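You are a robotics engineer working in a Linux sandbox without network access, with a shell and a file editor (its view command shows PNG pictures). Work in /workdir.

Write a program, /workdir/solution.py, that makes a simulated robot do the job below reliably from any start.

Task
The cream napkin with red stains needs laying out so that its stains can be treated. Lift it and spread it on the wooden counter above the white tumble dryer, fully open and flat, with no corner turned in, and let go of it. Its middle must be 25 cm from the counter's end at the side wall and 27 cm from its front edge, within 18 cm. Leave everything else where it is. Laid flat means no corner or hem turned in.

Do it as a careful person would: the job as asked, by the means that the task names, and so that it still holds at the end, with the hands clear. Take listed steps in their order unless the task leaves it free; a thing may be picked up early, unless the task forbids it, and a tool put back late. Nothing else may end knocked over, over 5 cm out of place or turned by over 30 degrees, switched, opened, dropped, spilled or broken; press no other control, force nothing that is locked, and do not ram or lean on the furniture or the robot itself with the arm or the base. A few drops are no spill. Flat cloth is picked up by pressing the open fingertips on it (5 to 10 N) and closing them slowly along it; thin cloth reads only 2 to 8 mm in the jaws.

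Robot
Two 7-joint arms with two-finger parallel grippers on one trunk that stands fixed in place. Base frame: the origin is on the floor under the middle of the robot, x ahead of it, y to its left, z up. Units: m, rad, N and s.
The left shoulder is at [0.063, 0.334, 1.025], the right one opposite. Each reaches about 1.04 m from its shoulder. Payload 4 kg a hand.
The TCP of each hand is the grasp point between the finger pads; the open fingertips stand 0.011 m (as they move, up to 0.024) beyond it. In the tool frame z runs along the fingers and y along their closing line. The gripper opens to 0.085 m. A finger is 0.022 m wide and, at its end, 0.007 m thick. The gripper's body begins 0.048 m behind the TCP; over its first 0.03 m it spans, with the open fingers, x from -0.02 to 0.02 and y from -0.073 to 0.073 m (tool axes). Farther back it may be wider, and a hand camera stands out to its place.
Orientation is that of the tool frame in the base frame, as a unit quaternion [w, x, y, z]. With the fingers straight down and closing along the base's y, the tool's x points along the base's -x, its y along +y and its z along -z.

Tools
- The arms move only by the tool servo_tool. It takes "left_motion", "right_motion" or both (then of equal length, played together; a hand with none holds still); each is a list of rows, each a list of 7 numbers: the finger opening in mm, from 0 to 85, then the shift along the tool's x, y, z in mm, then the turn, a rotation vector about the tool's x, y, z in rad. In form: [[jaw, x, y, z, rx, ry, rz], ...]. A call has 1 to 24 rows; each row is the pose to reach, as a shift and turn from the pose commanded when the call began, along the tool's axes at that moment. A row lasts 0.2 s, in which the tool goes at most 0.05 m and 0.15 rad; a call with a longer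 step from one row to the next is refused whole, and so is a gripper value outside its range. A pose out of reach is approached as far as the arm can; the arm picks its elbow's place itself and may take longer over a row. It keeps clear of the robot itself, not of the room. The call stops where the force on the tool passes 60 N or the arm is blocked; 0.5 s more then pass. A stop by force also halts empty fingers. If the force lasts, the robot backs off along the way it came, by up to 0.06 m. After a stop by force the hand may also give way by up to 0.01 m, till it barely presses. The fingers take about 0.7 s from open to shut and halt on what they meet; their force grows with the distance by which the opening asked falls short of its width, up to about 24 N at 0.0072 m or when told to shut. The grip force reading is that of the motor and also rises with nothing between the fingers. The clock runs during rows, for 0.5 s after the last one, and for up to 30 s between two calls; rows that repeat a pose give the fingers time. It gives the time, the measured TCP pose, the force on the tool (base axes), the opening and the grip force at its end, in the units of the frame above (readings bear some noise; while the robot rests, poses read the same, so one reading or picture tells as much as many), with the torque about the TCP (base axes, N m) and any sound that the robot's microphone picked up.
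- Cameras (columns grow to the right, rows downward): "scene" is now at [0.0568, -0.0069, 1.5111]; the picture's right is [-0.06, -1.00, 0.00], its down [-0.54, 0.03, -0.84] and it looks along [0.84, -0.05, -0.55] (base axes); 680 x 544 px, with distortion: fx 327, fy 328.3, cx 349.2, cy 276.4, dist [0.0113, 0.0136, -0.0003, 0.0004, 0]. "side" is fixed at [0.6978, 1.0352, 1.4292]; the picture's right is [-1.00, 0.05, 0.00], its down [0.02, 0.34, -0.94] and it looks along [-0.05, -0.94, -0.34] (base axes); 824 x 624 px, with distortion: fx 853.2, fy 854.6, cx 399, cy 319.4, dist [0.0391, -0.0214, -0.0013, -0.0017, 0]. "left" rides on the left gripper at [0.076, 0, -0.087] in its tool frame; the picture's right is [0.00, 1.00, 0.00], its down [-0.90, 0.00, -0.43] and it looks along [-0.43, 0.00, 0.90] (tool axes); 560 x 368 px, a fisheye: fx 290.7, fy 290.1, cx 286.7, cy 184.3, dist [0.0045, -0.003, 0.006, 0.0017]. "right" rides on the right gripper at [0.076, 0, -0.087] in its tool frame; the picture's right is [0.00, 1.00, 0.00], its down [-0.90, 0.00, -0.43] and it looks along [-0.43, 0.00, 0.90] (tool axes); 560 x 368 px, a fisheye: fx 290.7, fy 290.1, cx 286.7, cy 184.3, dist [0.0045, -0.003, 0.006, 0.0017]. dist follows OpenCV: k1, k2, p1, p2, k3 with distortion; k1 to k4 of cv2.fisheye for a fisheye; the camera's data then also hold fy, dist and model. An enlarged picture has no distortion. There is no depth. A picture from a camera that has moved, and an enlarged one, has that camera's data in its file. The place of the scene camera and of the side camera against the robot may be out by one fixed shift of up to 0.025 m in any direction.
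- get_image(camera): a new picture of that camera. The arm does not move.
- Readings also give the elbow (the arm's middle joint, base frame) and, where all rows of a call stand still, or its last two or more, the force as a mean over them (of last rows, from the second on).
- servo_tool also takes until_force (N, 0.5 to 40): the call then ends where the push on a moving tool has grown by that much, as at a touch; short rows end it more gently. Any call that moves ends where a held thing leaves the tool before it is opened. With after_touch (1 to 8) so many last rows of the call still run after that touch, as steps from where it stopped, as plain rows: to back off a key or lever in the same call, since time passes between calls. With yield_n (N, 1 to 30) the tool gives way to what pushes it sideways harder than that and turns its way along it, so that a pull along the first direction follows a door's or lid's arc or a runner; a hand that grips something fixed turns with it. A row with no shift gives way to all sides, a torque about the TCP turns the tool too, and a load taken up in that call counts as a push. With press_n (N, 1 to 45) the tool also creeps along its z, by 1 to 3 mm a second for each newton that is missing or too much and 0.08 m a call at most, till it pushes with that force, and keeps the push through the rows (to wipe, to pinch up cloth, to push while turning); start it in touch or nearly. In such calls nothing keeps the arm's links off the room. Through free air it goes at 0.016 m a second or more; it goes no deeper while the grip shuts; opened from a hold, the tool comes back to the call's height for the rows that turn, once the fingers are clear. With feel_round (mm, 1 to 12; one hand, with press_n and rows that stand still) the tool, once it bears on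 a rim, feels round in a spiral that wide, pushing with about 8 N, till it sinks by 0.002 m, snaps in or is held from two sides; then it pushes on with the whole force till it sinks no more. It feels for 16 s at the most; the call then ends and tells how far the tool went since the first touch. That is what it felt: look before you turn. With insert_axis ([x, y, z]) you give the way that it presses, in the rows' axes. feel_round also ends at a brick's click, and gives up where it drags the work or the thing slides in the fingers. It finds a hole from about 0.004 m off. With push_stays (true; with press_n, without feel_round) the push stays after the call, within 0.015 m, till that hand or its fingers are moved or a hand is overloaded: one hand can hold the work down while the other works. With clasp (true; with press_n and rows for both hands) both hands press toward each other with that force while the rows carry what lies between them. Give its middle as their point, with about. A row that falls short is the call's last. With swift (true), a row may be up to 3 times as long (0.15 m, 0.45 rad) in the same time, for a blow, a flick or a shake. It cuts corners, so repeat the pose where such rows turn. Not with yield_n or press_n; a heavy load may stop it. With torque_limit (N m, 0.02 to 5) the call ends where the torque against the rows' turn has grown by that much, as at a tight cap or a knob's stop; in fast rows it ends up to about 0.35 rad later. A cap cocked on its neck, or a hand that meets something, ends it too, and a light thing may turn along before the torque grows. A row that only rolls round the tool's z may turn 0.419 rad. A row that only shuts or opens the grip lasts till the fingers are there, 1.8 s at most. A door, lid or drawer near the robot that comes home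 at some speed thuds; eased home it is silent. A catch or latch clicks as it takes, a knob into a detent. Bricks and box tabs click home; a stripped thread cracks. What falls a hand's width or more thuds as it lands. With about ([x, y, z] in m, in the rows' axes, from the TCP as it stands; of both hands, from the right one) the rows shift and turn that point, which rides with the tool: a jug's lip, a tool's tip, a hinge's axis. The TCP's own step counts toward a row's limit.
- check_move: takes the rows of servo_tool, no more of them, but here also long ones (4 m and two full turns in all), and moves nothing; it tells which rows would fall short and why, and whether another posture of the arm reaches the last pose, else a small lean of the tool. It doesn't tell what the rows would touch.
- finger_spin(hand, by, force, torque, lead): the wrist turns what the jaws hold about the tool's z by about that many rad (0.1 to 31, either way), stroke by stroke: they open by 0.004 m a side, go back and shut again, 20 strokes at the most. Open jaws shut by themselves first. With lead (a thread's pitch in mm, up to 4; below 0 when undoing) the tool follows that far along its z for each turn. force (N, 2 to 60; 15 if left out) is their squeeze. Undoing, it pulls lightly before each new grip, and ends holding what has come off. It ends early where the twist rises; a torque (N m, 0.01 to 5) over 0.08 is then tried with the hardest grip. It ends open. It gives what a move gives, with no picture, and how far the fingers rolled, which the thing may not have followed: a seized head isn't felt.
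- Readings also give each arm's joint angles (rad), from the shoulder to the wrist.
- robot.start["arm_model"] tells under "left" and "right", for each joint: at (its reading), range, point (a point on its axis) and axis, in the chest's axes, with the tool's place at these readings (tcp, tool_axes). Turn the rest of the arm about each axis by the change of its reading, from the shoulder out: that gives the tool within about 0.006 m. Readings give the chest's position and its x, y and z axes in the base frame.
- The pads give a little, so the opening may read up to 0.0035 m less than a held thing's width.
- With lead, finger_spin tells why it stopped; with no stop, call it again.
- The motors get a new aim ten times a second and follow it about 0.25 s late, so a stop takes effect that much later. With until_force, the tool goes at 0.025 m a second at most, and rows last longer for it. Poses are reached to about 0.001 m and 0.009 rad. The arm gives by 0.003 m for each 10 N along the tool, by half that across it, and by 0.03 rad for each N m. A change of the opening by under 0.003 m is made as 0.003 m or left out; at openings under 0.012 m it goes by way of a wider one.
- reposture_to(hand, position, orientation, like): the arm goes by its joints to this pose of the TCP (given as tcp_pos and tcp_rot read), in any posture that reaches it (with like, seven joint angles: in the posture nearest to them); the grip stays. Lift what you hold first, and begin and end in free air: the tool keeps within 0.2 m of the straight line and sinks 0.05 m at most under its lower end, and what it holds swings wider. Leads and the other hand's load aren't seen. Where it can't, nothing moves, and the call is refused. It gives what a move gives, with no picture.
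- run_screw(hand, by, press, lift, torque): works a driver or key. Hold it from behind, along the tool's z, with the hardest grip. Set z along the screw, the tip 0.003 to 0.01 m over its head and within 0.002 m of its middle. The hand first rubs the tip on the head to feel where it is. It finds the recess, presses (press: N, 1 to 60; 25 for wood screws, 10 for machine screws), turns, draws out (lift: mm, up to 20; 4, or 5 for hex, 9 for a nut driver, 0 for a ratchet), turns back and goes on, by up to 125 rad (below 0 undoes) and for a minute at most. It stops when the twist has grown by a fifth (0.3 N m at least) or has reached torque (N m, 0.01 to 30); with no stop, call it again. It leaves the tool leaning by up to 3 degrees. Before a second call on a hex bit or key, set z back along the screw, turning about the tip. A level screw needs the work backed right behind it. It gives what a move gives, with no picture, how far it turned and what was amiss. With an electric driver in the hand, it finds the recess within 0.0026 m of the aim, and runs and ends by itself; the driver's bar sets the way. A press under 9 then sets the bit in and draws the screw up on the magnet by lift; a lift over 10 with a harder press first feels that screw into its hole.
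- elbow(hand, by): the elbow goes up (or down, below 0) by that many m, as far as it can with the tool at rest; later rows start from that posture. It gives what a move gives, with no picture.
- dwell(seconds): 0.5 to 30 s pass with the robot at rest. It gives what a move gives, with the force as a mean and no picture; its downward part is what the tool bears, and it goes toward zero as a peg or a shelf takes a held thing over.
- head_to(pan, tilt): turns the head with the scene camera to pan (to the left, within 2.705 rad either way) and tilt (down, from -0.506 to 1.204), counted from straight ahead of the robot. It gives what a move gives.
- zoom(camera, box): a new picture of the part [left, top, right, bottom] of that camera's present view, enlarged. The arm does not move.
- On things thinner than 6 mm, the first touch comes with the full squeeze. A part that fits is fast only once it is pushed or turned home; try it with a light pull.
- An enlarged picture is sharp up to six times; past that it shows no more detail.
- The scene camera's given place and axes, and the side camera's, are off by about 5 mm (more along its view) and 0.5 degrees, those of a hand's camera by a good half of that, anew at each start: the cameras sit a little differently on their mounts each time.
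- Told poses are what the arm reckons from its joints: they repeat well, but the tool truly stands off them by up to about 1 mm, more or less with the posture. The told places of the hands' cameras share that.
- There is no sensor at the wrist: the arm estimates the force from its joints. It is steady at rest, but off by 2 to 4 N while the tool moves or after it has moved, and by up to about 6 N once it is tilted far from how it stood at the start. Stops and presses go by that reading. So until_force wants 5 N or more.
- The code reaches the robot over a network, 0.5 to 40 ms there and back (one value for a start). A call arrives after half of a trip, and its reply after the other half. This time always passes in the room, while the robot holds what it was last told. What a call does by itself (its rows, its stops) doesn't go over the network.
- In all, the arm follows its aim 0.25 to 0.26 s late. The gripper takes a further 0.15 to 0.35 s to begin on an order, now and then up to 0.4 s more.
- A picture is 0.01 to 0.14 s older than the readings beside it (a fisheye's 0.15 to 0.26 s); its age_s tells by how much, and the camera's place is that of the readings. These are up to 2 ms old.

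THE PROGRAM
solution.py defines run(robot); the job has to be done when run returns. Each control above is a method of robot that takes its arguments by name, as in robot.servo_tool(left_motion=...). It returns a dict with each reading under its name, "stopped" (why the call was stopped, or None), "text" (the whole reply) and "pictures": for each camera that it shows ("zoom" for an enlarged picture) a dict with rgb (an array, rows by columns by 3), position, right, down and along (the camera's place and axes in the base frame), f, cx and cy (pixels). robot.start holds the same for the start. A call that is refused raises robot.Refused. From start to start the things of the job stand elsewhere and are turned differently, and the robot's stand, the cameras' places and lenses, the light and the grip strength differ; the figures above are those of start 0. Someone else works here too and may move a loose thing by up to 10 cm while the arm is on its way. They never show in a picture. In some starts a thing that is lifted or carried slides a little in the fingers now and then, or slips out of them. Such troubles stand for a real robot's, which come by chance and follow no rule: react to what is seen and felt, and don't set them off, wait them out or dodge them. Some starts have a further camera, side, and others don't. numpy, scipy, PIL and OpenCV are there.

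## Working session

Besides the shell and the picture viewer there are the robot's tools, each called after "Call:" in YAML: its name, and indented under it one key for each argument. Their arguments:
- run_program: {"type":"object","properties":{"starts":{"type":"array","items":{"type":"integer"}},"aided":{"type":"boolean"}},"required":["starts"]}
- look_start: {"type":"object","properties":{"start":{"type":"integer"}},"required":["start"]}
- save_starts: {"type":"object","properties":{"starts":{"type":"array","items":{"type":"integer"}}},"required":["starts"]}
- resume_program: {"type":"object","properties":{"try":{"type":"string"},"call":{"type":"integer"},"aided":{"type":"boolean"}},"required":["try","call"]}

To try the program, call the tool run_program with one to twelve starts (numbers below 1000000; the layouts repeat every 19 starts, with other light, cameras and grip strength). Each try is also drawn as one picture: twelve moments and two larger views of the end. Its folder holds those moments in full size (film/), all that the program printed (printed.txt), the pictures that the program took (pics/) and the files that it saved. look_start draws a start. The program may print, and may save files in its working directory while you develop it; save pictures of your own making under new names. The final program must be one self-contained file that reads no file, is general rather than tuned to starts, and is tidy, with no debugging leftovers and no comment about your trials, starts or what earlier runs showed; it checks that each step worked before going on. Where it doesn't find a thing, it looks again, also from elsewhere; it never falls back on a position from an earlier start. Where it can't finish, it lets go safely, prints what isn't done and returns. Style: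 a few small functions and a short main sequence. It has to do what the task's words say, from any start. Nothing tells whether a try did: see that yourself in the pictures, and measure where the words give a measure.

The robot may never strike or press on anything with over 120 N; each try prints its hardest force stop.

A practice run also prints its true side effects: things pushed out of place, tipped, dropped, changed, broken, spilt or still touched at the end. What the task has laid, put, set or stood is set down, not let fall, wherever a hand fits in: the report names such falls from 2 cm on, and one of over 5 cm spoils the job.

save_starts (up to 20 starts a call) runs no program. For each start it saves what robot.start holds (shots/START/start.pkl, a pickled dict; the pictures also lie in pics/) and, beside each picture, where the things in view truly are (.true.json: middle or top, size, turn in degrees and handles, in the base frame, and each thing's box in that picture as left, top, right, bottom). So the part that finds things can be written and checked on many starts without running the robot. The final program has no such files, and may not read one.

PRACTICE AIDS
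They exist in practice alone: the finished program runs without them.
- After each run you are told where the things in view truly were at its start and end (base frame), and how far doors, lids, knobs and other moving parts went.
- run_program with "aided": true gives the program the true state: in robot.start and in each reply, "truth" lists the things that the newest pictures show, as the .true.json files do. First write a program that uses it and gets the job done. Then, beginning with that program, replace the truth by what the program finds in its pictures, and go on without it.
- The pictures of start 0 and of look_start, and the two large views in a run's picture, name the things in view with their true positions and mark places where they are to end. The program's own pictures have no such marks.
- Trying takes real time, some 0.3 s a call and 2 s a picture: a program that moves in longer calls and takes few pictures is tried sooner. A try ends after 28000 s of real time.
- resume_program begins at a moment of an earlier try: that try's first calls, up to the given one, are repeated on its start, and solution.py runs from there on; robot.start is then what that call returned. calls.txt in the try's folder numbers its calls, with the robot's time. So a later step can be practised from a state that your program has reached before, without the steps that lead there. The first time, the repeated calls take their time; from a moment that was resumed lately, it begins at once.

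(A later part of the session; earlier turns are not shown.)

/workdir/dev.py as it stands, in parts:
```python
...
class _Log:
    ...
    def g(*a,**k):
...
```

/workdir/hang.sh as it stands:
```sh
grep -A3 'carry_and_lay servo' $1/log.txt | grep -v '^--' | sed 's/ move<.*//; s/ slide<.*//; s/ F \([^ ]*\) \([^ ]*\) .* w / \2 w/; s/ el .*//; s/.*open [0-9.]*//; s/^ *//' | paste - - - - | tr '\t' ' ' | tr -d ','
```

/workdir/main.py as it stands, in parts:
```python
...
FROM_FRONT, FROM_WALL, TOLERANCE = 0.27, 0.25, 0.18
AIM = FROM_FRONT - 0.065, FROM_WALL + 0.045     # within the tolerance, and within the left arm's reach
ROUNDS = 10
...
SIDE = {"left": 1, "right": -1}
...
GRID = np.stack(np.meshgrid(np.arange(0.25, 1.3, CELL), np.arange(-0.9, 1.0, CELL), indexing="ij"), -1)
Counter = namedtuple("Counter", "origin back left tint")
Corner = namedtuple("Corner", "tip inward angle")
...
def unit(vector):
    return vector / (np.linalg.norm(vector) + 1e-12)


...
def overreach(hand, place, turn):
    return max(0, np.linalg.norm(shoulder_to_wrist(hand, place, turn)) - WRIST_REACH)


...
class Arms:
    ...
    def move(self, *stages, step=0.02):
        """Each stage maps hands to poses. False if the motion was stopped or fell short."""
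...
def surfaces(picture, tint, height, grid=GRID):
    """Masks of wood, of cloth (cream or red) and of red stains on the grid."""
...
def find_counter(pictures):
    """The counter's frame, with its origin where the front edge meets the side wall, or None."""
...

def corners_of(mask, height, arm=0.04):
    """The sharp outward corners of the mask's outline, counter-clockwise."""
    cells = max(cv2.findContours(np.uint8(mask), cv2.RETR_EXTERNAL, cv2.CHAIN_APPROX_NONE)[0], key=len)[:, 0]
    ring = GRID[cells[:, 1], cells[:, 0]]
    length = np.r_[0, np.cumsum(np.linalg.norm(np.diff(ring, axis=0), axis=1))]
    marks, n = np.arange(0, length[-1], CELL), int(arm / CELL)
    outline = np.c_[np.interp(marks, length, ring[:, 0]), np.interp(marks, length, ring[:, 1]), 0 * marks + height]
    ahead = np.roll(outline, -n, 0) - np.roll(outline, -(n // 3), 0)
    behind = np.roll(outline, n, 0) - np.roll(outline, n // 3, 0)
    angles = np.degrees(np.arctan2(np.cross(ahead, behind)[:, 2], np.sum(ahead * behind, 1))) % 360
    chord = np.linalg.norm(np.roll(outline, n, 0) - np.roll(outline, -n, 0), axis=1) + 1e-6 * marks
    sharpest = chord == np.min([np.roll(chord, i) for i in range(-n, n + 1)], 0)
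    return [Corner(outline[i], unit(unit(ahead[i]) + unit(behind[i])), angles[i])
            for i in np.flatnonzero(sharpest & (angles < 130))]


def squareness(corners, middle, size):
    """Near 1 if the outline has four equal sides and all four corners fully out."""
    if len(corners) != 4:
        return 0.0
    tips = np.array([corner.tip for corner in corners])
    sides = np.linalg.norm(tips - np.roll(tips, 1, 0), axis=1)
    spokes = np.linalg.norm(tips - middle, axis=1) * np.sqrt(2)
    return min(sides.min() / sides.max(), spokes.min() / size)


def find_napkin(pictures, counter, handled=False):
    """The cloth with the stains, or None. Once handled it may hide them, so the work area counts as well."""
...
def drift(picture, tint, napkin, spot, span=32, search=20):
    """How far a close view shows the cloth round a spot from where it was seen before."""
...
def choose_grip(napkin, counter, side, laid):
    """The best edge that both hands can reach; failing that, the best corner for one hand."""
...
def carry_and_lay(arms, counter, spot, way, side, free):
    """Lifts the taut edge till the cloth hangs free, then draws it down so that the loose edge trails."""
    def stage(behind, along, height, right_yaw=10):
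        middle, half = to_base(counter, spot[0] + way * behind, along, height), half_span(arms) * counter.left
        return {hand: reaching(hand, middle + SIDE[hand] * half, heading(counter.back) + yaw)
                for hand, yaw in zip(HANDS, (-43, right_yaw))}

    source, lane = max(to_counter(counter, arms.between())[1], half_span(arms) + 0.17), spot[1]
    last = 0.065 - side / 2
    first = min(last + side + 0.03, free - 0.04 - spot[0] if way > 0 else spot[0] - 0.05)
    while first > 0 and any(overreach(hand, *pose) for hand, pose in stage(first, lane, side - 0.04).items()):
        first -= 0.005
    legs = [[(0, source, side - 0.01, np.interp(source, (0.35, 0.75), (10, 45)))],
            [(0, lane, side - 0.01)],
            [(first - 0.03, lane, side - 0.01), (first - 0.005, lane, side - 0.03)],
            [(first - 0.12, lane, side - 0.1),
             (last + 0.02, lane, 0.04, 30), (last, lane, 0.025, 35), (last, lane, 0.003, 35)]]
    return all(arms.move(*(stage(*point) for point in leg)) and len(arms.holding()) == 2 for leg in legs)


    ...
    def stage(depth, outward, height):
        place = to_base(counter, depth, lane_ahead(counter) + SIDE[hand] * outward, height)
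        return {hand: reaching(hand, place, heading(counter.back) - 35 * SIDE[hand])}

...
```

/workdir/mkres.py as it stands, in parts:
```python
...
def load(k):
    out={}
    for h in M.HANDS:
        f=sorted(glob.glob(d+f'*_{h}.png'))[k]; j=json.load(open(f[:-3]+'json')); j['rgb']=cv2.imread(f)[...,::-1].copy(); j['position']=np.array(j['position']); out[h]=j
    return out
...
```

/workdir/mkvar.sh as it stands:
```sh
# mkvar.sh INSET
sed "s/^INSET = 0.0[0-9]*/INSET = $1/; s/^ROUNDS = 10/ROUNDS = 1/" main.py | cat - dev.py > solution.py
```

Call:
run_program:
  starts: [100,107,108,109,7006,8007,12011,6005]
  aided: true

```text
start 100: the program ran to its end; ended at 81 s after 35 calls; force stops 0; side effects: none; picture: runs/027_start100/film.png
truly, at the start (base frame, m): stained napkin middle [0.758, 0.213, 0.91], its own corners [[0.911, 0.374, 0.911], [0.609, 0.366, 0.911], [0.61, 0.062, 0.911], [0.913, 0.07, 0.911]], 100% lying open; folding space top [0.747, -0.358, 0.91], turned -96.0 degrees; utility light switch middle [0.125, -0.53, 1.15], turned to 20.0 degrees (shut 0.0, open 20.0)
truly, at the end (base frame, m): stained napkin middle [0.653, -0.3, 0.912], its own corners [[0.787, -0.136, 0.911], [0.547, -0.143, 0.911], [0.506, -0.436, 0.911], [0.803, -0.439, 0.911]], 90% lying open; folding space top [0.747, -0.358, 0.91], turned -96.0 degrees; utility light switch middle [0.125, -0.53, 1.15], turned to 20.0 degrees (shut 0.0, open 20.0)
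truly, parts that move: utility light switch turns from 0 (shut) to 20 (open) degrees: 20 at the start, 20 to 20 on the way, 20 at the end; iron heat dial turns from 0 (shut) to 270 (open) degrees: 0 at the start, 0 to 0 on the way, 0 at the end; tumble dryer water tank slides from 0 (shut) to 200 (open) mm: 0 at the start, 0 to 0 on the way, 0 at the end; tumble dryer program dial turns from 0 (shut) to 315 (open) degrees: -0 at the start, -0 to -0 on the way, -0 at the end; laundry cupboard right door turns from 0 (shut) to 100 (open) degrees: 0 at the start, 0 to 0 on the way, 0 at the end
Not done: the napkin does not lie flat in its place; its middle is 10 cm from it.

start 107: the program ran to its end; ended at 79 s after 36 calls; force stops 0; side effects: none; picture: runs/027_start107/film.png
truly, at the start (base frame, m): stained napkin middle [0.726, 0.177, 0.91], its own corners [[0.873, 0.344, 0.911], [0.571, 0.323, 0.911], [0.585, 0.02, 0.911], [0.887, 0.04, 0.911]], 100% lying open; folding space top [0.741, -0.394, 0.91], turned -94.0 degrees; utility light switch middle [0.127, -0.593, 1.15], turned to 20.0 degrees (shut 0.0, open 20.0); tumble dryer program dial middle [0.493, -0.283, 0.776], turned to -0.0 degrees (shut 0.0, open 315.0); tumble dryer power button middle [0.491, -0.438, 0.76], slid to -0.0 (shut 0.0, open 0.002); tumble dryer water tank middle [0.587, -0.105, 0.768], slid to 0.0 (shut 0.0, open 0.2)
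truly, at the end (base frame, m): stained napkin middle [0.657, -0.341, 0.913], its own corners [[0.774, -0.197, 0.911], [0.533, -0.188, 0.911], [0.506, -0.464, 0.913], [0.794, -0.494, 0.912]], 89% lying open; folding space top [0.741, -0.394, 0.91], turned -94.0 degrees
truly, parts that move: utility light switch turns from 0 (shut) to 20 (open) degrees: 20 at the start, 20 to 20 on the way, 20 at the end; tumble dryer program dial turns from 0 (shut) to 315 (open) degrees: -0 at the start, -0 to -0 on the way, -0 at the end; tumble dryer power button slides from 0 (shut) to 2 (open) mm: -0 at the start, -0 to -0 on the way, -0 at the end; tumble dryer water tank slides from 0 (shut) to 200 (open) mm: 0 at the start, 0 to 0 on the way, 0 at the end; iron heat dial turns from 0 (shut) to 270 (open) degrees: 0 at the start, 0 to 0 on the way, 0 at the end; laundry cupboard right door turns from 0 (shut) to 100 (open) degrees: 0 at the start, 0 to 0 on the way, 0 at the end; iron socket switch turns from 0 (shut) to 20 (open) degrees: 20 at the start, 20 to 20 on the way, 20 at the end; tumble dryer start button slides from 0 (shut) to 2 (open) mm: -0 at the start, -0 to -0 on the way, -0 at the end
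Not done: the napkin does not lie flat in its place; its middle is 8 cm from it.

start 108: the program ran to its end; ended at 82 s after 35 calls; force stops 0; side effects: none; picture: runs/027_start108/film.png
truly, at the start (base frame, m): stained napkin middle [0.747, 0.212, 0.91], its own corners [[0.901, 0.372, 0.911], [0.598, 0.365, 0.911], [0.599, 0.062, 0.911], [0.901, 0.068, 0.911]], 100% lying open; folding space top [0.735, -0.359, 0.91], turned -96.0 degrees; utility light switch middle [0.112, -0.529, 1.15], turned to 20.0 degrees (shut 0.0, open 20.0)
truly, at the end (base frame, m): stained napkin middle [0.661, -0.301, 0.912], its own corners [[0.798, -0.172, 0.914], [0.546, -0.125, 0.913], [0.496, -0.419, 0.911], [0.792, -0.465, 0.912]], 94% lying open; folding space top [0.735, -0.359, 0.91], turned -96.0 degrees; utility light switch middle [0.112, -0.529, 1.15], turned to 20.0 degrees (shut 0.0, open 20.0)
truly, parts that move: utility light switch turns from 0 (shut) to 20 (open) degrees: 20 at the start, 20 to 20 on the way, 20 at the end; iron heat dial turns from 0 (shut) to 270 (open) degrees: 0 at the start, 0 to 0 on the way, 0 at the end; tumble dryer water tank slides from 0 (shut) to 200 (open) mm: 0 at the start, 0 to 0 on the way, 0 at the end; tumble dryer program dial turns from 0 (shut) to 315 (open) degrees: -0 at the start, -0 to -0 on the way, -0 at the end; laundry cupboard right door turns from 0 (shut) to 100 (open) degrees: 0 at the start, 0 to 0 on the way, 0 at the end; tumble dryer power button slides from 0 (shut) to 2 (open) mm: -0 at the start, -0 to -0 on the way, -0 at the end; tumble dryer start button slides from 0 (shut) to 2 (open) mm: -0 at the start, -0 to -0 on the way, -0 at the end
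Not done: the napkin does not lie flat in its place; its middle is 8 cm from it.

start 109: the program ran to its end; ended at 81 s after 35 calls; force stops 0; side effects: none; picture: runs/027_start109/film.png
truly, at the start (base frame, m): stained napkin middle [0.728, 0.213, 0.91], its own corners [[0.873, 0.38, 0.911], [0.572, 0.358, 0.911], [0.587, 0.055, 0.911], [0.889, 0.077, 0.911]], 100% lying open; folding space top [0.745, -0.359, 0.91], turned -93.0 degrees; utility light switch middle [0.132, -0.56, 1.15], turned to 20.0 degrees (shut 0.0, open 20.0); tumble dryer water tank middle [0.59, -0.07, 0.768], slid to 0.0 (shut 0.0, open 0.2)
truly, at the end (base frame, m): stained napkin middle [0.651, -0.292, 0.912], its own corners [[0.797, -0.13, 0.911], [0.535, -0.153, 0.911], [0.512, -0.436, 0.911], [0.798, -0.434, 0.912]], 89% lying open; folding space top [0.745, -0.359, 0.91], turned -93.0 degrees; utility light switch middle [0.132, -0.56, 1.15], turned to 20.0 degrees (shut 0.0, open 20.0)
truly, parts that move: utility light switch turns from 0 (shut) to 20 (open) degrees: 20 at the start, 20 to 20 on the way, 20 at the end; tumble dryer water tank slides from 0 (shut) to 200 (open) mm: 0 at the start, 0 to 0 on the way, 0 at the end; iron heat dial turns from 0 (shut) to 270 (open) degrees: 0 at the start, 0 to 0 on the way, 0 at the end; tumble dryer program dial turns from 0 (shut) to 315 (open) degrees: -0 at the start, -0 to -0 on the way, -0 at the end; laundry cupboard right door turns from 0 (shut) to 100 (open) degrees: 0 at the start, 0 to 0 on the way, 0 at the end; iron socket switch turns from 0 (shut) to 20 (open) degrees: 20 at the start, 20 to 20 on the way, 20 at the end; tumble dryer power button slides from 0 (shut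) to 2 (open) mm: -0 at the start, -0 to -0 on the way, -0 at the end; tumble dryer start button slides from 0 (shut) to 2 (open) mm: -0 at the start, -0 to -0 on the way, -0 at the end
Not done: the napkin does not lie flat in its place; its middle is 10 cm from it.

start 7006: the program ran to its end; ended at 81 s after 35 calls; force stops 0; side effects: none; picture: runs/027_start7006/film.png
truly, at the start (base frame, m): stained napkin middle [0.728, 0.213, 0.91], its own corners [[0.873, 0.38, 0.911], [0.572, 0.358, 0.911], [0.587, 0.055, 0.911], [0.889, 0.077, 0.911]], 100% lying open; folding space top [0.745, -0.359, 0.91], turned -93.0 degrees; tumble dryer program dial middle [0.496, -0.249, 0.776], turned to -0.0 degrees (shut 0.0, open 315.0); tumble dryer power button middle [0.495, -0.404, 0.76], slid to -0.0 (shut 0.0, open 0.002)
truly, at the end (base frame, m): stained napkin middle [0.667, -0.301, 0.911], its own corners [[0.83, -0.153, 0.911], [0.54, -0.142, 0.911], [0.509, -0.435, 0.919], [0.808, -0.456, 0.911]], 99% lying open; folding space top [0.745, -0.359, 0.91], turned -93.0 degrees
truly, parts that move: tumble dryer program dial turns from 0 (shut) to 315 (open) degrees: -0 at the start, -0 to -0 on the way, -0 at the end; tumble dryer power button slides from 0 (shut) to 2 (open) mm: -0 at the start, -0 to -0 on the way, -0 at the end; iron heat dial turns from 0 (shut) to 270 (open) degrees: 0 at the start, 0 to 0 on the way, 0 at the end; tumble dryer water tank slides from 0 (shut) to 200 (open) mm: 0 at the start, 0 to 0 on the way, 0 at the end; laundry cupboard right door turns from 0 (shut) to 100 (open) degrees: 0 at the start, 0 to 0 on the way, 0 at the end; tumble dryer start button slides from 0 (shut) to 2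 (open) mm: -0 at the start, -0 to -0 on the way, -0 at the end
The napkin lies flat, its middle 8 cm from the place asked.

start 8007: the program ran to its end; ended at 86 s after 35 calls; force stops 0; side effects: none; picture: runs/027_start8007/film.png
truly, at the start (base frame, m): stained napkin middle [0.709, 0.308, 0.91], its own corners [[0.829, 0.495, 0.911], [0.533, 0.43, 0.911], [0.592, 0.132, 0.911], [0.888, 0.197, 0.911]], 100% lying open; folding space top [0.806, -0.255, 0.91], turned -85.0 degrees
truly, at the end (base frame, m): stained napkin middle [0.727, -0.204, 0.911], its own corners [[0.874, -0.039, 0.911], [0.573, -0.058, 0.911], [0.587, -0.354, 0.911], [0.886, -0.343, 0.911]], 100% lying open; folding space top [0.806, -0.255, 0.91], turned -85.0 degrees
truly, parts that move: iron heat dial turns from 0 (shut) to 270 (open) degrees: 0 at the start, 0 to 0 on the way, 0 at the end; tumble dryer water tank slides from 0 (shut) to 200 (open) mm: 0 at the start, 0 to 0 on the way, 0 at the end; tumble dryer program dial turns from 0 (shut) to 315 (open) degrees: -0 at the start, -0 to -0 on the way, -0 at the end; laundry cupboard right door turns from 0 (shut) to 100 (open) degrees: 0 at the start, 0 to 0 on the way, 0 at the end; iron socket switch turns from 0 (shut) to 20 (open) degrees: 20 at the start, 20 to 20 on the way, 20 at the end
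The napkin lies flat, its middle 8 cm from the place asked.

start 12011: the program ran to its end; ended at 89 s after 35 calls; force stops 0; side effects: none; picture: runs/027_start12011/film.png
truly, at the start (base frame, m): stained napkin middle [0.682, 0.324, 0.91], its own corners [[0.797, 0.514, 0.911], [0.503, 0.44, 0.911], [0.572, 0.144, 0.911], [0.865, 0.218, 0.911]], 100% lying open; folding space top [0.798, -0.235, 0.91], turned -83.0 degrees; tumble dryer water tank middle [0.595, 0.021, 0.768], slid to 0.0 (shut 0.0, open 0.2); tumble dryer program dial middle [0.534, -0.17, 0.776], turned to -0.0 degrees (shut 0.0, open 315.0)
truly, at the end (base frame, m): stained napkin middle [0.722, -0.197, 0.913], its own corners [[0.836, -0.032, 0.911], [0.57, -0.052, 0.911], [0.586, -0.347, 0.912], [0.886, -0.326, 0.911]], 93% lying open; folding space top [0.798, -0.235, 0.91], turned -83.0 degrees
truly, parts that move: tumble dryer water tank slides from 0 (shut) to 200 (open) mm: 0 at the start, 0 to 0 on the way, 0 at the end; tumble dryer program dial turns from 0 (shut) to 315 (open) degrees: -0 at the start, -0 to -0 on the way, -0 at the end; iron heat dial turns from 0 (shut) to 270 (open) degrees: 0 at the start, 0 to 0 on the way, 0 at the end; laundry cupboard right door turns from 0 (shut) to 100 (open) degrees: 0 at the start, 0 to 0 on the way, 0 at the end; iron socket switch turns from 0 (shut) to 20 (open) degrees: 20 at the start, 20 to 20 on the way, 20 at the end
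Not done: the napkin does not lie flat in its place; its middle is 7 cm from it.

start 6005: the program ran to its end; ended at 83 s after 36 calls; force stops 0; side effects: none; picture: runs/027_start6005/film.png
truly, at the start (base frame, m): stained napkin middle [0.727, 0.254, 0.91], its own corners [[0.869, 0.425, 0.911], [0.568, 0.397, 0.911], [0.59, 0.094, 0.911], [0.892, 0.122, 0.911]], 100% lying open; folding space top [0.756, -0.316, 0.91], turned -92.0 degrees; tumble dryer program dial middle [0.506, -0.212, 0.776], turned to -0.0 degrees (shut 0.0, open 315.0); tumble dryer power button middle [0.508, -0.367, 0.76], slid to -0.0 (shut 0.0, open 0.002)
truly, at the end (base frame, m): stained napkin middle [0.689, -0.262, 0.911], its own corners [[0.844, -0.103, 0.911], [0.543, -0.112, 0.911], [0.541, -0.411, 0.916], [0.841, -0.407, 0.912]], 100% lying open; folding space top [0.756, -0.316, 0.91], turned -92.0 degrees
truly, parts that move: tumble dryer program dial turns from 0 (shut) to 315 (open) degrees: -0 at the start, -0 to -0 on the way, -0 at the end; tumble dryer power button slides from 0 (shut) to 2 (open) mm: -0 at the start, -0 to -0 on the way, -0 at the end; iron heat dial turns from 0 (shut) to 270 (open) degrees: 0 at the start, 0 to 0 on the way, 0 at the end; tumble dryer water tank slides from 0 (shut) to 200 (open) mm: 0 at the start, 0 to 0 on the way, 0 at the end; laundry cupboard right door turns from 0 (shut) to 100 (open) degrees: 0 at the start, 0 to 0 on the way, 0 at the end; tumble dryer start button slides from 0 (shut) to 2 (open) mm: -0 at the start, -0 to -0 on the way, -0 at the end
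The napkin lies flat, its middle 8 cm from the place asked.
```

```bash
cd /workdir && cat > t_pinch.py <<'E'
import sys,json,glob,numpy as np,re,cv2
def tool(j):
    r,d,a=(np.array(j[k]) for k in('right','down','along'))
    T=np.array([[0,1,0],[-0.903,0,-0.43],[-0.43,0,0.903]])
    R=np.array([r,d,a]).T@T
    p=np.array(j['position'])-R@np.array([0.076,0,-0.087])
    return p,R
def truth(d):
    s=d.split('start')[1]
    try:
        t=json.load(open(f'shots/{s}/pics/000_scene.true.json'))
        return np.array([x for x in t['things'] if 'napkin' in x['name']][0]['own_corners'])
    except Exception:
        for l in open(d+'/log.txt'):
            if l.startswith('     T'): return np.array(json.loads(l[l.index('[['):]))
if __name__=='__main__':
  ims=[]
  for d in sorted(glob.glob(f'runs/{sys.argv[1]}_*')):
    s=d.split('start')[1]; C=truth(d)
    out=[]
    for h in('left','right'):
        for f in sorted(glob.glob(d+f'/pics/*_{h}.json')):
            p,R=tool(json.load(open(f))); tip=p+R[:,2]*0.026
            if tip[2]<0.92: break
        i=np.argmin(np.linalg.norm(C-tip,axis=1)); e=[C[(i+k)%4]-C[i] for k in(1,-1)]; e=sorted(e,key=lambda v:-v[0]); 
        out.append(f"{h[0]} deep {1000*(tip-C[i])@e[0]/np.linalg.norm(e[0]):.0f} in {1000*(tip-C[i])@e[1]/np.linalg.norm(e[1]):.0f}")
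    try:
        L=open(d+'/log.txt').read(); op=re.findall(r'open ([0-9.]+)',L)[-1:]; sq=re.findall(r'sq ([0-9.]+)',L)[1:]
    except Exception: op=sq=''
    print(s,*out,op,sq,sep='\t')
    im=cv2.imread(sorted(glob.glob(d+'/pics/*_right.png'))[-1])[30:290,130:450].copy(); cv2.putText(im,s,(5,20),0,0.6,(0,0,0),2); ims.append(im)
  while len(ims)%4: ims.append(ims[0]*0)
  cv2.imwrite('/tmp/ends.png',np.vstack([np.hstack(ims[i:i+4]) for i in range(0,len(ims),4)]))
E
python t_pinch.py 027; for d in runs/027_*; do echo ${d#runs/} $(bash hang.sh $d | tail -2 | cut -c1-200| sed 's/^#[0-9]* \[[0-9.]*\]//'); done
```

```text
100	l deep 41 in 34	r deep 47 in 36	['0.9']	['0.776']
107	l deep 35 in 40	r deep 41 in 42	['0.89']	['0.878']
108	l deep 35 in 42	r deep 48 in 40	['0.94']	['0.433']
109	l deep 31 in 44	r deep 44 in 36	['0.89']	['0.860']
12011	l deep 36 in 56	r deep 46 in 46	['0.93']	['0.887']
6005	l deep 41 in 36	r deep 41 in 34	['1.0']	['0.963']
7006	l deep 39 in 47	r deep 51 in 46	['0.99']	['0.949']
8007	l deep 42 in 54	r deep 49 in 42	['1.0']	['0.960']
027_start100 l 0.849 -0.201 1.188 -4.6 w0.0015 r 0.825 -0.444 1.200 5.2 w0.0015 [[0.914 -0.178 0.971] [0.848 -0.205 1.137] [0.803 -0.437 1.158] [0.863 -0.444 0.939]] l 0.607 -0.188 0.937 -0.7 w0.0015 r 0.584 -0.417 0.938 1.4 w0.0015 [[0.783 -0.131 0.911] [0.581 -0.156 0.911] [0.547 -0.437 0.916] [0.815 -0.431 0.911]]
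027_start107 l 0.836 -0.230 1.186 -4.0 w0.0015 r 0.825 -0.460 1.199 6.5 w0.0015 [[0.843 -0.212 0.951] [0.842 -0.244 1.131] [0.801 -0.441 1.164] [0.88 -0.492 0.952]] l 0.596 -0.228 0.937 0.4 w0.0015 r 0.584 -0.445 0.937 0.9 w0.0015 [[0.77 -0.197 0.911] [0.558 -0.21 0.91] [0.544 -0.443 0.92] [0.797 -0.492 0.912]]
027_start108 l 0.855 -0.195 1.179 -3.0 w0.0016 r 0.833 -0.421 1.193 8.3 w0.0016 [[0.869 -0.187 0.939] [0.86 -0.185 1.139] [0.804 -0.411 1.146] [0.881 -0.465 0.949]] l 0.597 -0.179 0.938 -1.2 w0.0016 r 0.574 -0.390 0.937 1.9 w0.0016 [[0.801 -0.172 0.916] [0.588 -0.143 0.924] [0.527 -0.41 0.918] [0.805 -0.462 0.912]]
027_start109 l 0.854 -0.201 1.186 -6.3 w0.0016 r 0.842 -0.438 1.200 7.1 w0.0019 [[0.893 -0.173 0.951] [0.857 -0.2 1.138] [0.83 -0.434 1.149] [0.872 -0.466 0.951]] l 0.601 -0.198 0.937 0.6 w0.0016 r 0.585 -0.422 0.937 0.8 w0.0016 [[0.824 -0.159 0.911] [0.569 -0.176 0.928] [0.547 -0.436 0.912] [0.807 -0.462 0.912]]
027_start12011 l 0.928 -0.055 1.180 -2.9 w0.0017 r 0.950 -0.264 1.186 7.4 w0.0017 [[0.935 -0.045 0.934] [0.927 -0.047 1.119] [0.925 -0.251 1.153] [0.985 -0.293 0.94]] l 0.635 -0.101 0.937 -1.5 w0.0017 r 0.653 -0.294 0.938 1.3 w0.0017 [[0.85 -0.036 0.911] [0.607 -0.055 0.911] [0.612 -0.307 0.935] [0.899 -0.321 0.911]]
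027_start6005 l 0.882 -0.148 1.185 -5.9 w0.0019 r 0.874 -0.392 1.195 3.1 w0.0019 [[0.936 -0.12 0.956] [0.878 -0.152 1.136] [0.849 -0.39 1.156] [0.931 -0.409 0.948]] l 0.612 -0.150 0.937 -1.1 w0.0016 r 0.603 -0.381 0.937 0.5 w0.0019 [[0.843 -0.102 0.911] [0.578 -0.123 0.917] [0.569 -0.406 0.924] [0.85 -0.406 0.912]]
027_start7006 l 0.860 -0.198 1.179 -5.9 w0.0016 r 0.849 -0.412 1.192 3.3 w0.0016 [[0.929 -0.178 0.953] [0.85 -0.194 1.13] [0.809 -0.409 1.144] [0.901 -0.452 0.954]] l 0.605 -0.194 0.939 -1.1 w0.0016 r 0.591 -0.399 0.938 0.8 w0.0016 [[0.828 -0.15 0.911] [0.571 -0.171 0.935] [0.535 -0.419 0.927] [0.813 -0.454 0.911]]
027_start8007 l 0.927 -0.068 1.179 -3.5 w0.0016 r 0.944 -0.287 1.186 6.3 w0.0016 [[0.975 -0.029 0.946] [0.92 -0.075 1.116] [0.923 -0.284 1.135] [1.007 -0.301 0.952]] l 0.644 -0.105 0.938 -0.4 w0.0016 r 0.659 -0.309 0.938 0.3 w0.0016 [[0.887 -0.029 0.911] [0.597 -0.074 0.913] [0.62 -0.342 0.921] [0.9 -0.334 0.911]]
```

View /tmp/ends.png

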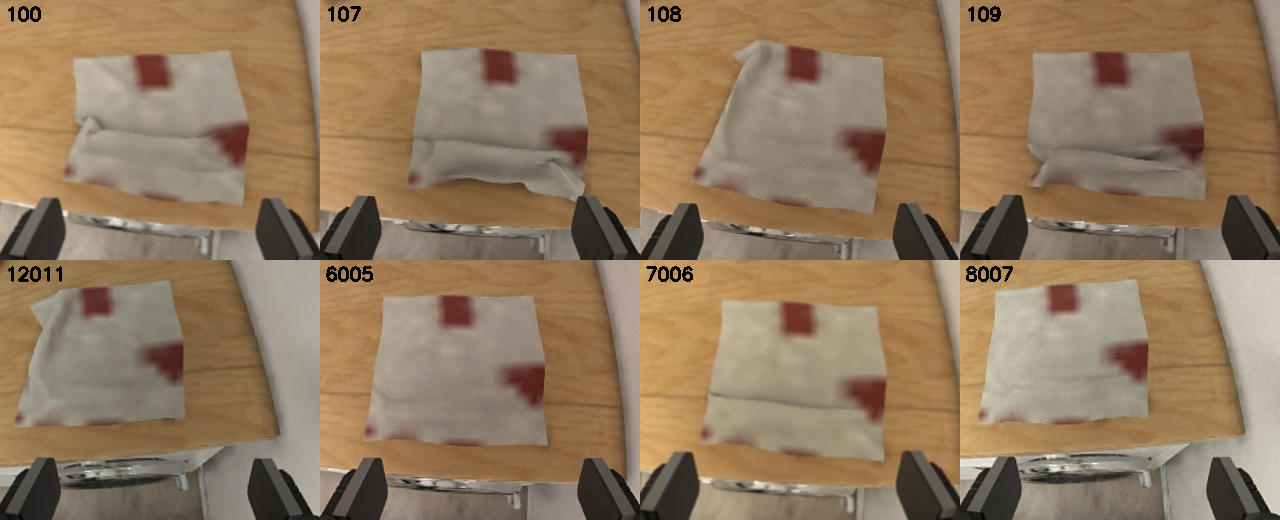

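```bash
cd /workdir && ls shots | tr '\n' ' '; cat > t_spot.py <<'E'
import sys,json,glob,cv2,numpy as np,pickle,os
import main as M
from t_pinch import tool
TR={}
for f in glob.glob('shots/*/pics/000_scene.true.json'):
    TR[int(f.split('/')[1])%19]=np.array([x for x in json.load(open(f))['things'] if 'napkin' in x['name']][0]['own_corners'])
def load(f):
    j=json.load(open(f)); j['rgb']=cv2.imread(f[:-4]+'png')[...,::-1].copy(); j['position']=np.array(j['position']); return j
def sets(d):
    far,hov,low={}, {}, {}
    for h in M.HANDS:
        fs=sorted(glob.glob(d+f'/pics/*_{h}.json')); z=[(lambda p,R:(p+R[:,2]*0.026)[2])(*tool(json.load(open(f)))) for f in fs]
        k=next(i for i,v in enumerate(z) if v<0.92)
        far[h]=[load(f) for f in fs[1:k-1]]; hov[h]=load(fs[k-1]); low[h]=load(fs[k]); low[h]['tipz']=z[k]
    return far,hov,low
def coords(C,p):
    i=np.argmin(np.linalg.norm(C[:,:2]-p[:2],axis=1)); e=sorted([C[(i+k)%4]-C[i] for k in(1,-1)],key=lambda v:-v[0])
    return [1000*(p-C[i])[:2]@M.unit(v[:2]) for v in e]
def prep(d):
    far,hov,low=sets(d)
    for k in range(len(far['left'])):
        c=M.find_counter({h:far[h][k] for h in M.HANDS})
        if c: break
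    return d,tuple(c),{h:far[h][k+1] for h in M.HANDS},hov,low,TR[int(d.split('start')[1])%19]
if __name__=='__main__':
    from multiprocessing import Pool
    ds=sorted(glob.glob('runs/015_*')+glob.glob('runs/020_*')+glob.glob('runs/021_*'))
    pickle.dump(Pool(4).map(prep,ds),open('/tmp/spots.pkl','wb'))
E
time python t_spot.py; cat > t_spot2.py <<'E'
import pickle,numpy as np,main as M
from t_spot import coords
np.set_printoptions(precision=1,suppress=True,linewidth=200)
R=[]
for d,c,far,hov,low,C in pickle.load(open('/tmp/spots.pkl','rb')):
    c=M.Counter(*c); n=M.find_napkin(far,c); g=M.choose_grip(n,c,n.size,[])
    r=[1000*(c.origin[2]-0.911),1000*n.size]
    for h in M.HANDS: r+=coords(C,g.spots[h])
    for h in M.HANDS: r+=coords(C,g.spots[h]+M.drift(hov[h],c.tint[h],n,g.spots[h]))
    z=min(low[h]['tipz'] for h in M.HANDS)+0.002
    for P in hov,low:
        for h in M.HANDS:
            s=np.r_[g.spots[h][:2],z]; r+=coords(C,s+M.drift(P[h],c.tint[h],n,s))
    R.append(r)
R=np.array(R); print('z size | far | hover | hover true z | low true z')
for f in(np.mean,np.std,np.min,np.max): print(f(R,0))
E
python t_spot2.py
```

```text
0 1 10 10009 11 11010 12 12011 13 13012 14 15 16 17 18 2 2001 3 3002 4 4003 5 5004 6 6005 7 7006 8 8007 9 9008 z size | far | hover | hover true z | low true z
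[  3.1 295.7  33.7  37.2  34.7  34.4  33.7  36.5  36.9  35.7  32.3  34.7  35.9  34.6  32.4  35.3  36.   34.5]
[7.2 5.  3.  5.1 3.6 3.  3.  4.2 3.4 3.9 2.2 3.4 2.6 2.6 2.9 3.8 2.7 3.1]
[ -8.  285.2  27.1  26.3  25.9  29.4  26.4  26.2  29.5  28.6  27.1  26.3  31.8  31.3  25.5  28.5  31.8  30.1]
[ 23.  303.1  37.8  46.9  45.5  40.3  39.7  44.4  44.1  43.5  36.5  42.1  41.9  41.8  38.3  44.   41.9  43.6]
real	0m10.963s
user	0m18.568s
sys	0m2.183s
```

```bash
cd /workdir && cp main.py /tmp/m_before.py && python - <<'E'
s=open('main.py').read()
old=s[s.index("def corners_of"):s.index("def squareness")]
new='''def corners_of(mask, height, arm=0.04):
    """The sharp outward corners of the mask's outline, counter-clockwise."""
    cells = max(cv2.findContours(np.uint8(mask), cv2.RETR_EXTERNAL, cv2.CHAIN_APPROX_NONE)[0], key=len)[:, 0]
    ring = GRID[cells[:, 1], cells[:, 0]]
    length = np.r_[0, np.cumsum(np.linalg.norm(np.diff(ring, axis=0), axis=1))]
    marks, n = np.arange(0, length[-1], CELL), int(arm / CELL)
    outline = np.c_[np.interp(marks, length, ring[:, 0]), np.interp(marks, length, ring[:, 1]), 0 * marks + height]
    ahead = np.roll(outline, -n, 0) - np.roll(outline, -(n // 3), 0)
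    behind = np.roll(outline, n, 0) - np.roll(outline, n // 3, 0)
    angles = np.degrees(np.arctan2(np.cross(ahead, behind)[:, 2], np.sum(ahead * behind, 1))) % 360
    chord = np.linalg.norm(np.roll(outline, n, 0) - np.roll(outline, -n, 0), axis=1) + 1e-6 * marks
    sharpest = chord == np.min([np.roll(chord, i) for i in range(-n, n + 1)], 0)
    return [Corner(outline[i], unit(unit(ahead[i]) + unit(behind[i])), angles[i])
            for i in np.flatnonzero(sharpest & (angles < 130))]
'''
E
cat > t_spot3.py <<'E'
import pickle,numpy as np,main as M,cv2
from t_spot import coords
np.set_printoptions(precision=1,suppress=True,linewidth=200)
CELL=M.CELL
def wedge(picture,tint,spot,inward,span=32,search=10):
    cells=np.arange(-span-search,span+search+1)
    off=CELL*np.stack(np.meshgrid(cells,cells,indexing='ij'),-1)
    wood,cloth,_=M.surfaces(picture,tint,spot[2],spot[:2]+off)
    o=off[search:-search,search:-search]
    T=o@inward[:2]+M.INSET>abs(o@np.cross(M.UP,inward)[:2])
    fit=cv2.matchTemplate(np.float32(cloth)-wood,2*np.float32(T)-1,cv2.TM_CCORR)
    return np.r_[CELL*(np.array(np.unravel_index(fit.argmax(),fit.shape))-search),0]
R=[]
for d,c,far,hov,low,C in pickle.load(open('/tmp/spots.pkl','rb')):
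    c=M.Counter(*c); n=M.find_napkin(far,c); g=M.choose_grip(n,c,n.size,[])
    z=min(low[h]['tipz'] for h in M.HANDS)+0.002; r=[]
    for P,zz in (hov,c.origin[2]),(hov,z),(low,z):
        for h in M.HANDS:
            a=np.radians(g.yaw-45*M.SIDE[h]); inw=np.array([np.cos(a),np.sin(a),0])
            s=np.r_[g.spots[h][:2],zz]; r+=coords(C,s+wedge(P[h],c.tint[h],s,inw))
    R.append(r)
R=np.array(R); print('hover | hover true z | low true z')
for f in(np.mean,np.std,np.min,np.max): print(f(R,0))
E
python t_spot3.py
```

```text
hover | hover true z | low true z
[31.4 37.5 33.2 34.1 30.  36.1 32.1 33.  29.7 37.7 32.2 32.9]
[2.8 4.3 2.6 3.7 2.3 2.4 2.1 2.4 2.8 2.9 2.  2.8]
[26.5 29.5 28.7 27.6 25.2 32.  27.7 27.  23.5 33.3 29.3 27.2]
[36.4 45.7 40.2 41.2 33.6 42.  37.1 38.1 33.7 46.  37.1 39.8]
```

```bash
cd /workdir && python - <<'E'
s=open('main.py').read()
old=s[s.index("    while first > 0 and any"):s.index("    return all(arms.move(*(stage")]
new='''    while first > 0 and any(overreach(hand, *pose) for hand, pose in stage(first, lane, side - 0.03).items()):
        first -= 0.005
    legs = [[(0, source, side - 0.01, np.interp(source, (0.35, 0.75), (10, 45)))],
            [(0, lane, side - 0.01)],
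            [(first - 0.03, lane, side - 0.01), (first, lane, side - 0.03)],
            [(min(last + 0.165, first - 0.09), lane, side - 0.1),
             (last + 0.02, lane, 0.04, 30), (last, lane, 0.025, 35), (last, lane, 0.003, 35)]]
'''
s=s.replace(old,new).replace("AIM = FROM_FRONT - 0.065, FROM_WALL + 0.045  ","AIM = FROM_FRONT - 0.075, FROM_WALL + 0.085  ")
open('main.py','w').write(s)
E
bash mkvar.sh 0.036; grep -n "^INSET\|^ROUNDS\|^AIM" solution.py
```

```text
9:AIM = FROM_FRONT - 0.075, FROM_WALL + 0.085     # within the tolerance, and within the left arm's reach
10:ROUNDS = 1
17:INSET = 0.036       # from a corner's tip to the spot that is pinched, along the bisector
```

Call:
run_program:
  starts: [100,107,108,109,7006,8007,12011,6005]
  aided: true

```text
start 100: the program ran to its end; ended at 85 s after 35 calls; force stops 0; side effects: none; picture: runs/028_start100/film.png
truly, at the start (base frame, m): stained napkin middle [0.758, 0.213, 0.91], its own corners [[0.911, 0.374, 0.911], [0.609, 0.366, 0.911], [0.61, 0.062, 0.911], [0.913, 0.07, 0.911]], 100% lying open; folding space top [0.747, -0.358, 0.91], turned -96.0 degrees; utility light switch middle [0.125, -0.53, 1.15], turned to 20.0 degrees (shut 0.0, open 20.0)
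truly, at the end (base frame, m): stained napkin middle [0.68, -0.273, 0.911], its own corners [[0.851, -0.131, 0.911], [0.553, -0.104, 0.914], [0.518, -0.404, 0.917], [0.816, -0.433, 0.911]], 100% lying open; folding space top [0.747, -0.358, 0.91], turned -96.0 degrees; utility light switch middle [0.125, -0.53, 1.15], turned to 20.0 degrees (shut 0.0, open 20.0)
truly, parts that move: utility light switch turns from 0 (shut) to 20 (open) degrees: 20 at the start, 20 to 20 on the way, 20 at the end; iron heat dial turns from 0 (shut) to 270 (open) degrees: 0 at the start, 0 to 0 on the way, 0 at the end; tumble dryer water tank slides from 0 (shut) to 200 (open) mm: 0 at the start, 0 to 0 on the way, 0 at the end; tumble dryer program dial turns from 0 (shut) to 315 (open) degrees: -0 at the start, -0 to -0 on the way, -0 at the end; laundry cupboard right door turns from 0 (shut) to 100 (open) degrees: 0 at the start, 0 to 0 on the way, 0 at the end
The napkin lies flat, its middle 11 cm from the place asked.

start 107: the program ran to its end; ended at 84 s after 34 calls; force stops 0; side effects: none; picture: runs/028_start107/film.png
truly, at the start (base frame, m): stained napkin middle [0.726, 0.177, 0.91], its own corners [[0.873, 0.344, 0.911], [0.571, 0.323, 0.911], [0.585, 0.02, 0.911], [0.887, 0.04, 0.911]], 100% lying open; folding space top [0.741, -0.394, 0.91], turned -94.0 degrees; utility light switch middle [0.127, -0.593, 1.15], turned to 20.0 degrees (shut 0.0, open 20.0); tumble dryer program dial middle [0.493, -0.283, 0.776], turned to -0.0 degrees (shut 0.0, open 315.0); tumble dryer power button middle [0.491, -0.438, 0.76], slid to -0.0 (shut 0.0, open 0.002); tumble dryer water tank middle [0.587, -0.105, 0.768], slid to 0.0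 (shut 0.0, open 0.2)
truly, at the end (base frame, m): stained napkin middle [0.679, -0.3, 0.911], its own corners [[0.844, -0.152, 0.911], [0.546, -0.144, 0.912], [0.522, -0.437, 0.917], [0.822, -0.456, 0.911]], 100% lying open; folding space top [0.741, -0.394, 0.91], turned -94.0 degrees
truly, parts that move: utility light switch turns from 0 (shut) to 20 (open) degrees: 20 at the start, 20 to 20 on the way, 20 at the end; tumble dryer program dial turns from 0 (shut) to 315 (open) degrees: -0 at the start, -0 to -0 on the way, -0 at the end; tumble dryer power button slides from 0 (shut) to 2 (open) mm: -0 at the start, -0 to -0 on the way, -0 at the end; tumble dryer water tank slides from 0 (shut) to 200 (open) mm: 0 at the start, 0 to 0 on the way, 0 at the end; iron heat dial turns from 0 (shut) to 270 (open) degrees: 0 at the start, 0 to 0 on the way, 0 at the end; laundry cupboard right door turns from 0 (shut) to 100 (open) degrees: 0 at the start, 0 to 0 on the way, 0 at the end; iron socket switch turns from 0 (shut) to 20 (open) degrees: 20 at the start, 20 to 20 on the way, 20 at the end; tumble dryer start button slides from 0 (shut) to 2 (open) mm: -0 at the start, -0 to -0 on the way, -0 at the end
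The napkin lies flat, its middle 10 cm from the place asked.

start 108: the program ran to its end; ended at 86 s after 34 calls; force stops 0; side effects: none; picture: runs/028_start108/film.png
truly, at the start (base frame, m): stained napkin middle [0.747, 0.212, 0.91], its own corners [[0.901, 0.372, 0.911], [0.598, 0.365, 0.911], [0.599, 0.062, 0.911], [0.901, 0.068, 0.911]], 100% lying open; folding space top [0.735, -0.359, 0.91], turned -96.0 degrees; utility light switch middle [0.112, -0.529, 1.15], turned to 20.0 degrees (shut 0.0, open 20.0)
truly, at the end (base frame, m): stained napkin middle [0.671, -0.253, 0.911], its own corners [[0.847, -0.117, 0.911], [0.547, -0.084, 0.916], [0.505, -0.379, 0.914], [0.802, -0.418, 0.911]], 100% lying open; folding space top [0.735, -0.359, 0.91], turned -96.0 degrees; utility light switch middle [0.112, -0.529, 1.15], turned to 20.0 degrees (shut 0.0, open 20.0)
truly, parts that move: utility light switch turns from 0 (shut) to 20 (open) degrees: 20 at the start, 20 to 20 on the way, 20 at the end; iron heat dial turns from 0 (shut) to 270 (open) degrees: 0 at the start, 0 to 0 on the way, 0 at the end; tumble dryer water tank slides from 0 (shut) to 200 (open) mm: 0 at the start, 0 to 0 on the way, 0 at the end; tumble dryer program dial turns from 0 (shut) to 315 (open) degrees: -0 at the start, -0 to -0 on the way, -0 at the end; laundry cupboard right door turns from 0 (shut) to 100 (open) degrees: 0 at the start, 0 to 0 on the way, 0 at the end; tumble dryer power button slides from 0 (shut) to 2 (open) mm: -0 at the start, -0 to -0 on the way, -0 at the end; tumble dryer start button slides from 0 (shut) to 2 (open) mm: -0 at the start, -0 to -0 on the way, -0 at the end
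The napkin lies flat, its middle 11 cm from the place asked.

start 109: the program ran to its end; ended at 84 s after 34 calls; force stops 0; side effects: none; picture: runs/028_start109/film.png
truly, at the start (base frame, m): stained napkin middle [0.728, 0.213, 0.91], its own corners [[0.873, 0.38, 0.911], [0.572, 0.358, 0.911], [0.587, 0.055, 0.911], [0.889, 0.077, 0.911]], 100% lying open; folding space top [0.745, -0.359, 0.91], turned -93.0 degrees; utility light switch middle [0.132, -0.56, 1.15], turned to 20.0 degrees (shut 0.0, open 20.0); tumble dryer water tank middle [0.59, -0.07, 0.768], slid to 0.0 (shut 0.0, open 0.2)
truly, at the end (base frame, m): stained napkin middle [0.675, -0.268, 0.911], its own corners [[0.842, -0.122, 0.911], [0.542, -0.113, 0.916], [0.519, -0.403, 0.919], [0.816, -0.425, 0.911]], 99% lying open; folding space top [0.745, -0.359, 0.91], turned -93.0 degrees; utility light switch middle [0.132, -0.56, 1.15], turned to 20.0 degrees (shut 0.0, open 20.0)
truly, parts that move: utility light switch turns from 0 (shut) to 20 (open) degrees: 20 at the start, 20 to 20 on the way, 20 at the end; tumble dryer water tank slides from 0 (shut) to 200 (open) mm: 0 at the start, 0 to 0 on the way, 0 at the end; iron heat dial turns from 0 (shut) to 270 (open) degrees: 0 at the start, 0 to 0 on the way, 0 at the end; tumble dryer program dial turns from 0 (shut) to 315 (open) degrees: -0 at the start, -0 to -0 on the way, -0 at the end; laundry cupboard right door turns from 0 (shut) to 100 (open) degrees: 0 at the start, 0 to 0 on the way, 0 at the end; iron socket switch turns from 0 (shut) to 20 (open) degrees: 20 at the start, 20 to 20 on the way, 20 at the end; tumble dryer power button slides from 0 (shut) to 2 (open) mm: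 -0 at the start, -0 to -0 on the way, -0 at the end; tumble dryer start button slides from 0 (shut) to 2 (open) mm: -0 at the start, -0 to -0 on the way, -0 at the end
The napkin lies flat, its middle 11 cm from the place asked.

start 7006: the program ran to its end; ended at 86 s after 34 calls; force stops 0; side effects: none; picture: runs/028_start7006/film.png
truly, at the start (base frame, m): stained napkin middle [0.728, 0.213, 0.91], its own corners [[0.873, 0.38, 0.911], [0.572, 0.358, 0.911], [0.587, 0.055, 0.911], [0.889, 0.077, 0.911]], 100% lying open; folding space top [0.745, -0.359, 0.91], turned -93.0 degrees; tumble dryer program dial middle [0.496, -0.249, 0.776], turned to -0.0 degrees (shut 0.0, open 315.0); tumble dryer power button middle [0.495, -0.404, 0.76], slid to -0.0 (shut 0.0, open 0.002)
truly, at the end (base frame, m): stained napkin middle [0.678, -0.26, 0.911], its own corners [[0.846, -0.117, 0.911], [0.547, -0.093, 0.916], [0.518, -0.389, 0.912], [0.817, -0.419, 0.911]], 100% lying open; folding space top [0.745, -0.359, 0.91], turned -93.0 degrees
truly, parts that move: tumble dryer program dial turns from 0 (shut) to 315 (open) degrees: -0 at the start, -0 to -0 on the way, -0 at the end; tumble dryer power button slides from 0 (shut) to 2 (open) mm: -0 at the start, -0 to -0 on the way, -0 at the end; iron heat dial turns from 0 (shut) to 270 (open) degrees: 0 at the start, 0 to 0 on the way, 0 at the end; tumble dryer water tank slides from 0 (shut) to 200 (open) mm: 0 at the start, 0 to 0 on the way, 0 at the end; laundry cupboard right door turns from 0 (shut) to 100 (open) degrees: 0 at the start, 0 to 0 on the way, 0 at the end; tumble dryer start button slides from 0 (shut) to 2 (open) mm: -0 at the start, -0 to -0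 on the way, -0 at the end
The napkin lies flat, its middle 11 cm from the place asked.

start 8007: the program ran to its end; ended at 89 s after 35 calls; force stops 0; side effects: none; picture: runs/028_start8007/film.png
truly, at the start (base frame, m): stained napkin middle [0.709, 0.308, 0.91], its own corners [[0.829, 0.495, 0.911], [0.533, 0.43, 0.911], [0.592, 0.132, 0.911], [0.888, 0.197, 0.911]], 100% lying open; folding space top [0.806, -0.255, 0.91], turned -85.0 degrees
truly, at the end (base frame, m): stained napkin middle [0.728, -0.162, 0.911], its own corners [[0.873, 0.006, 0.911], [0.574, -0.018, 0.918], [0.59, -0.314, 0.915], [0.89, -0.298, 0.911]], 100% lying open; folding space top [0.806, -0.255, 0.91], turned -85.0 degrees
truly, parts that move: iron heat dial turns from 0 (shut) to 270 (open) degrees: 0 at the start, 0 to 0 on the way, 0 at the end; tumble dryer water tank slides from 0 (shut) to 200 (open) mm: 0 at the start, 0 to 0 on the way, 0 at the end; tumble dryer program dial turns from 0 (shut) to 315 (open) degrees: -0 at the start, -0 to -0 on the way, -0 at the end; laundry cupboard right door turns from 0 (shut) to 100 (open) degrees: 0 at the start, 0 to 0 on the way, 0 at the end; iron socket switch turns from 0 (shut) to 20 (open) degrees: 20 at the start, 20 to 20 on the way, 20 at the end
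The napkin lies flat, its middle 11 cm from the place asked.

start 12011: the program ran to its end; ended at 82 s after 34 calls; force stops 0; side effects: none; picture: runs/028_start12011/film.png
truly, at the start (base frame, m): stained napkin middle [0.682, 0.324, 0.91], its own corners [[0.797, 0.514, 0.911], [0.503, 0.44, 0.911], [0.572, 0.144, 0.911], [0.865, 0.218, 0.911]], 100% lying open; folding space top [0.798, -0.235, 0.91], turned -83.0 degrees; tumble dryer water tank middle [0.595, 0.021, 0.768], slid to 0.0 (shut 0.0, open 0.2); tumble dryer program dial middle [0.534, -0.17, 0.776], turned to -0.0 degrees (shut 0.0, open 315.0)
truly, at the end (base frame, m): stained napkin middle [0.716, -0.144, 0.911], its own corners [[0.856, 0.028, 0.911], [0.56, -0.005, 0.923], [0.582, -0.3, 0.915], [0.881, -0.275, 0.911]], 100% lying open; folding space top [0.798, -0.235, 0.91], turned -83.0 degrees
truly, parts that move: tumble dryer water tank slides from 0 (shut) to 200 (open) mm: 0 at the start, 0 to 0 on the way, 0 at the end; tumble dryer program dial turns from 0 (shut) to 315 (open) degrees: -0 at the start, -0 to -0 on the way, -0 at the end; iron heat dial turns from 0 (shut) to 270 (open) degrees: 0 at the start, 0 to 0 on the way, 0 at the end; laundry cupboard right door turns from 0 (shut) to 100 (open) degrees: 0 at the start, 0 to 0 on the way, 0 at the end; iron socket switch turns from 0 (shut) to 20 (open) degrees: 20 at the start, 20 to 20 on the way, 20 at the end
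The napkin lies flat, its middle 11 cm from the place asked.

start 6005: the program ran to its end; ended at 78 s after 34 calls; force stops 0; side effects: none; picture: runs/028_start6005/film.png
truly, at the start (base frame, m): stained napkin middle [0.727, 0.254, 0.91], its own corners [[0.869, 0.425, 0.911], [0.568, 0.397, 0.911], [0.59, 0.094, 0.911], [0.892, 0.122, 0.911]], 100% lying open; folding space top [0.756, -0.316, 0.91], turned -92.0 degrees; tumble dryer program dial middle [0.506, -0.212, 0.776], turned to -0.0 degrees (shut 0.0, open 315.0); tumble dryer power button middle [0.508, -0.367, 0.76], slid to -0.0 (shut 0.0, open 0.002)
truly, at the end (base frame, m): stained napkin middle [0.695, -0.228, 0.911], its own corners [[0.855, -0.074, 0.911], [0.555, -0.072, 0.916], [0.544, -0.373, 0.916], [0.844, -0.378, 0.911]], 100% lying open; folding space top [0.756, -0.316, 0.91], turned -92.0 degrees
truly, parts that move: tumble dryer program dial turns from 0 (shut) to 315 (open) degrees: -0 at the start, -0 to -0 on the way, -0 at the end; tumble dryer power button slides from 0 (shut) to 2 (open) mm: -0 at the start, -0 to -0 on the way, -0 at the end; iron heat dial turns from 0 (shut) to 270 (open) degrees: 0 at the start, 0 to 0 on the way, 0 at the end; tumble dryer water tank slides from 0 (shut) to 200 (open) mm: 0 at the start, 0 to 0 on the way, 0 at the end; laundry cupboard right door turns from 0 (shut) to 100 (open) degrees: 0 at the start, 0 to 0 on the way, 0 at the end; tumble dryer start button slides from 0 (shut) to 2 (open) mm: -0 at the start, -0 to -0 on the way, -0 at the end
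The napkin lies flat, its middle 10 cm from the place asked.
```

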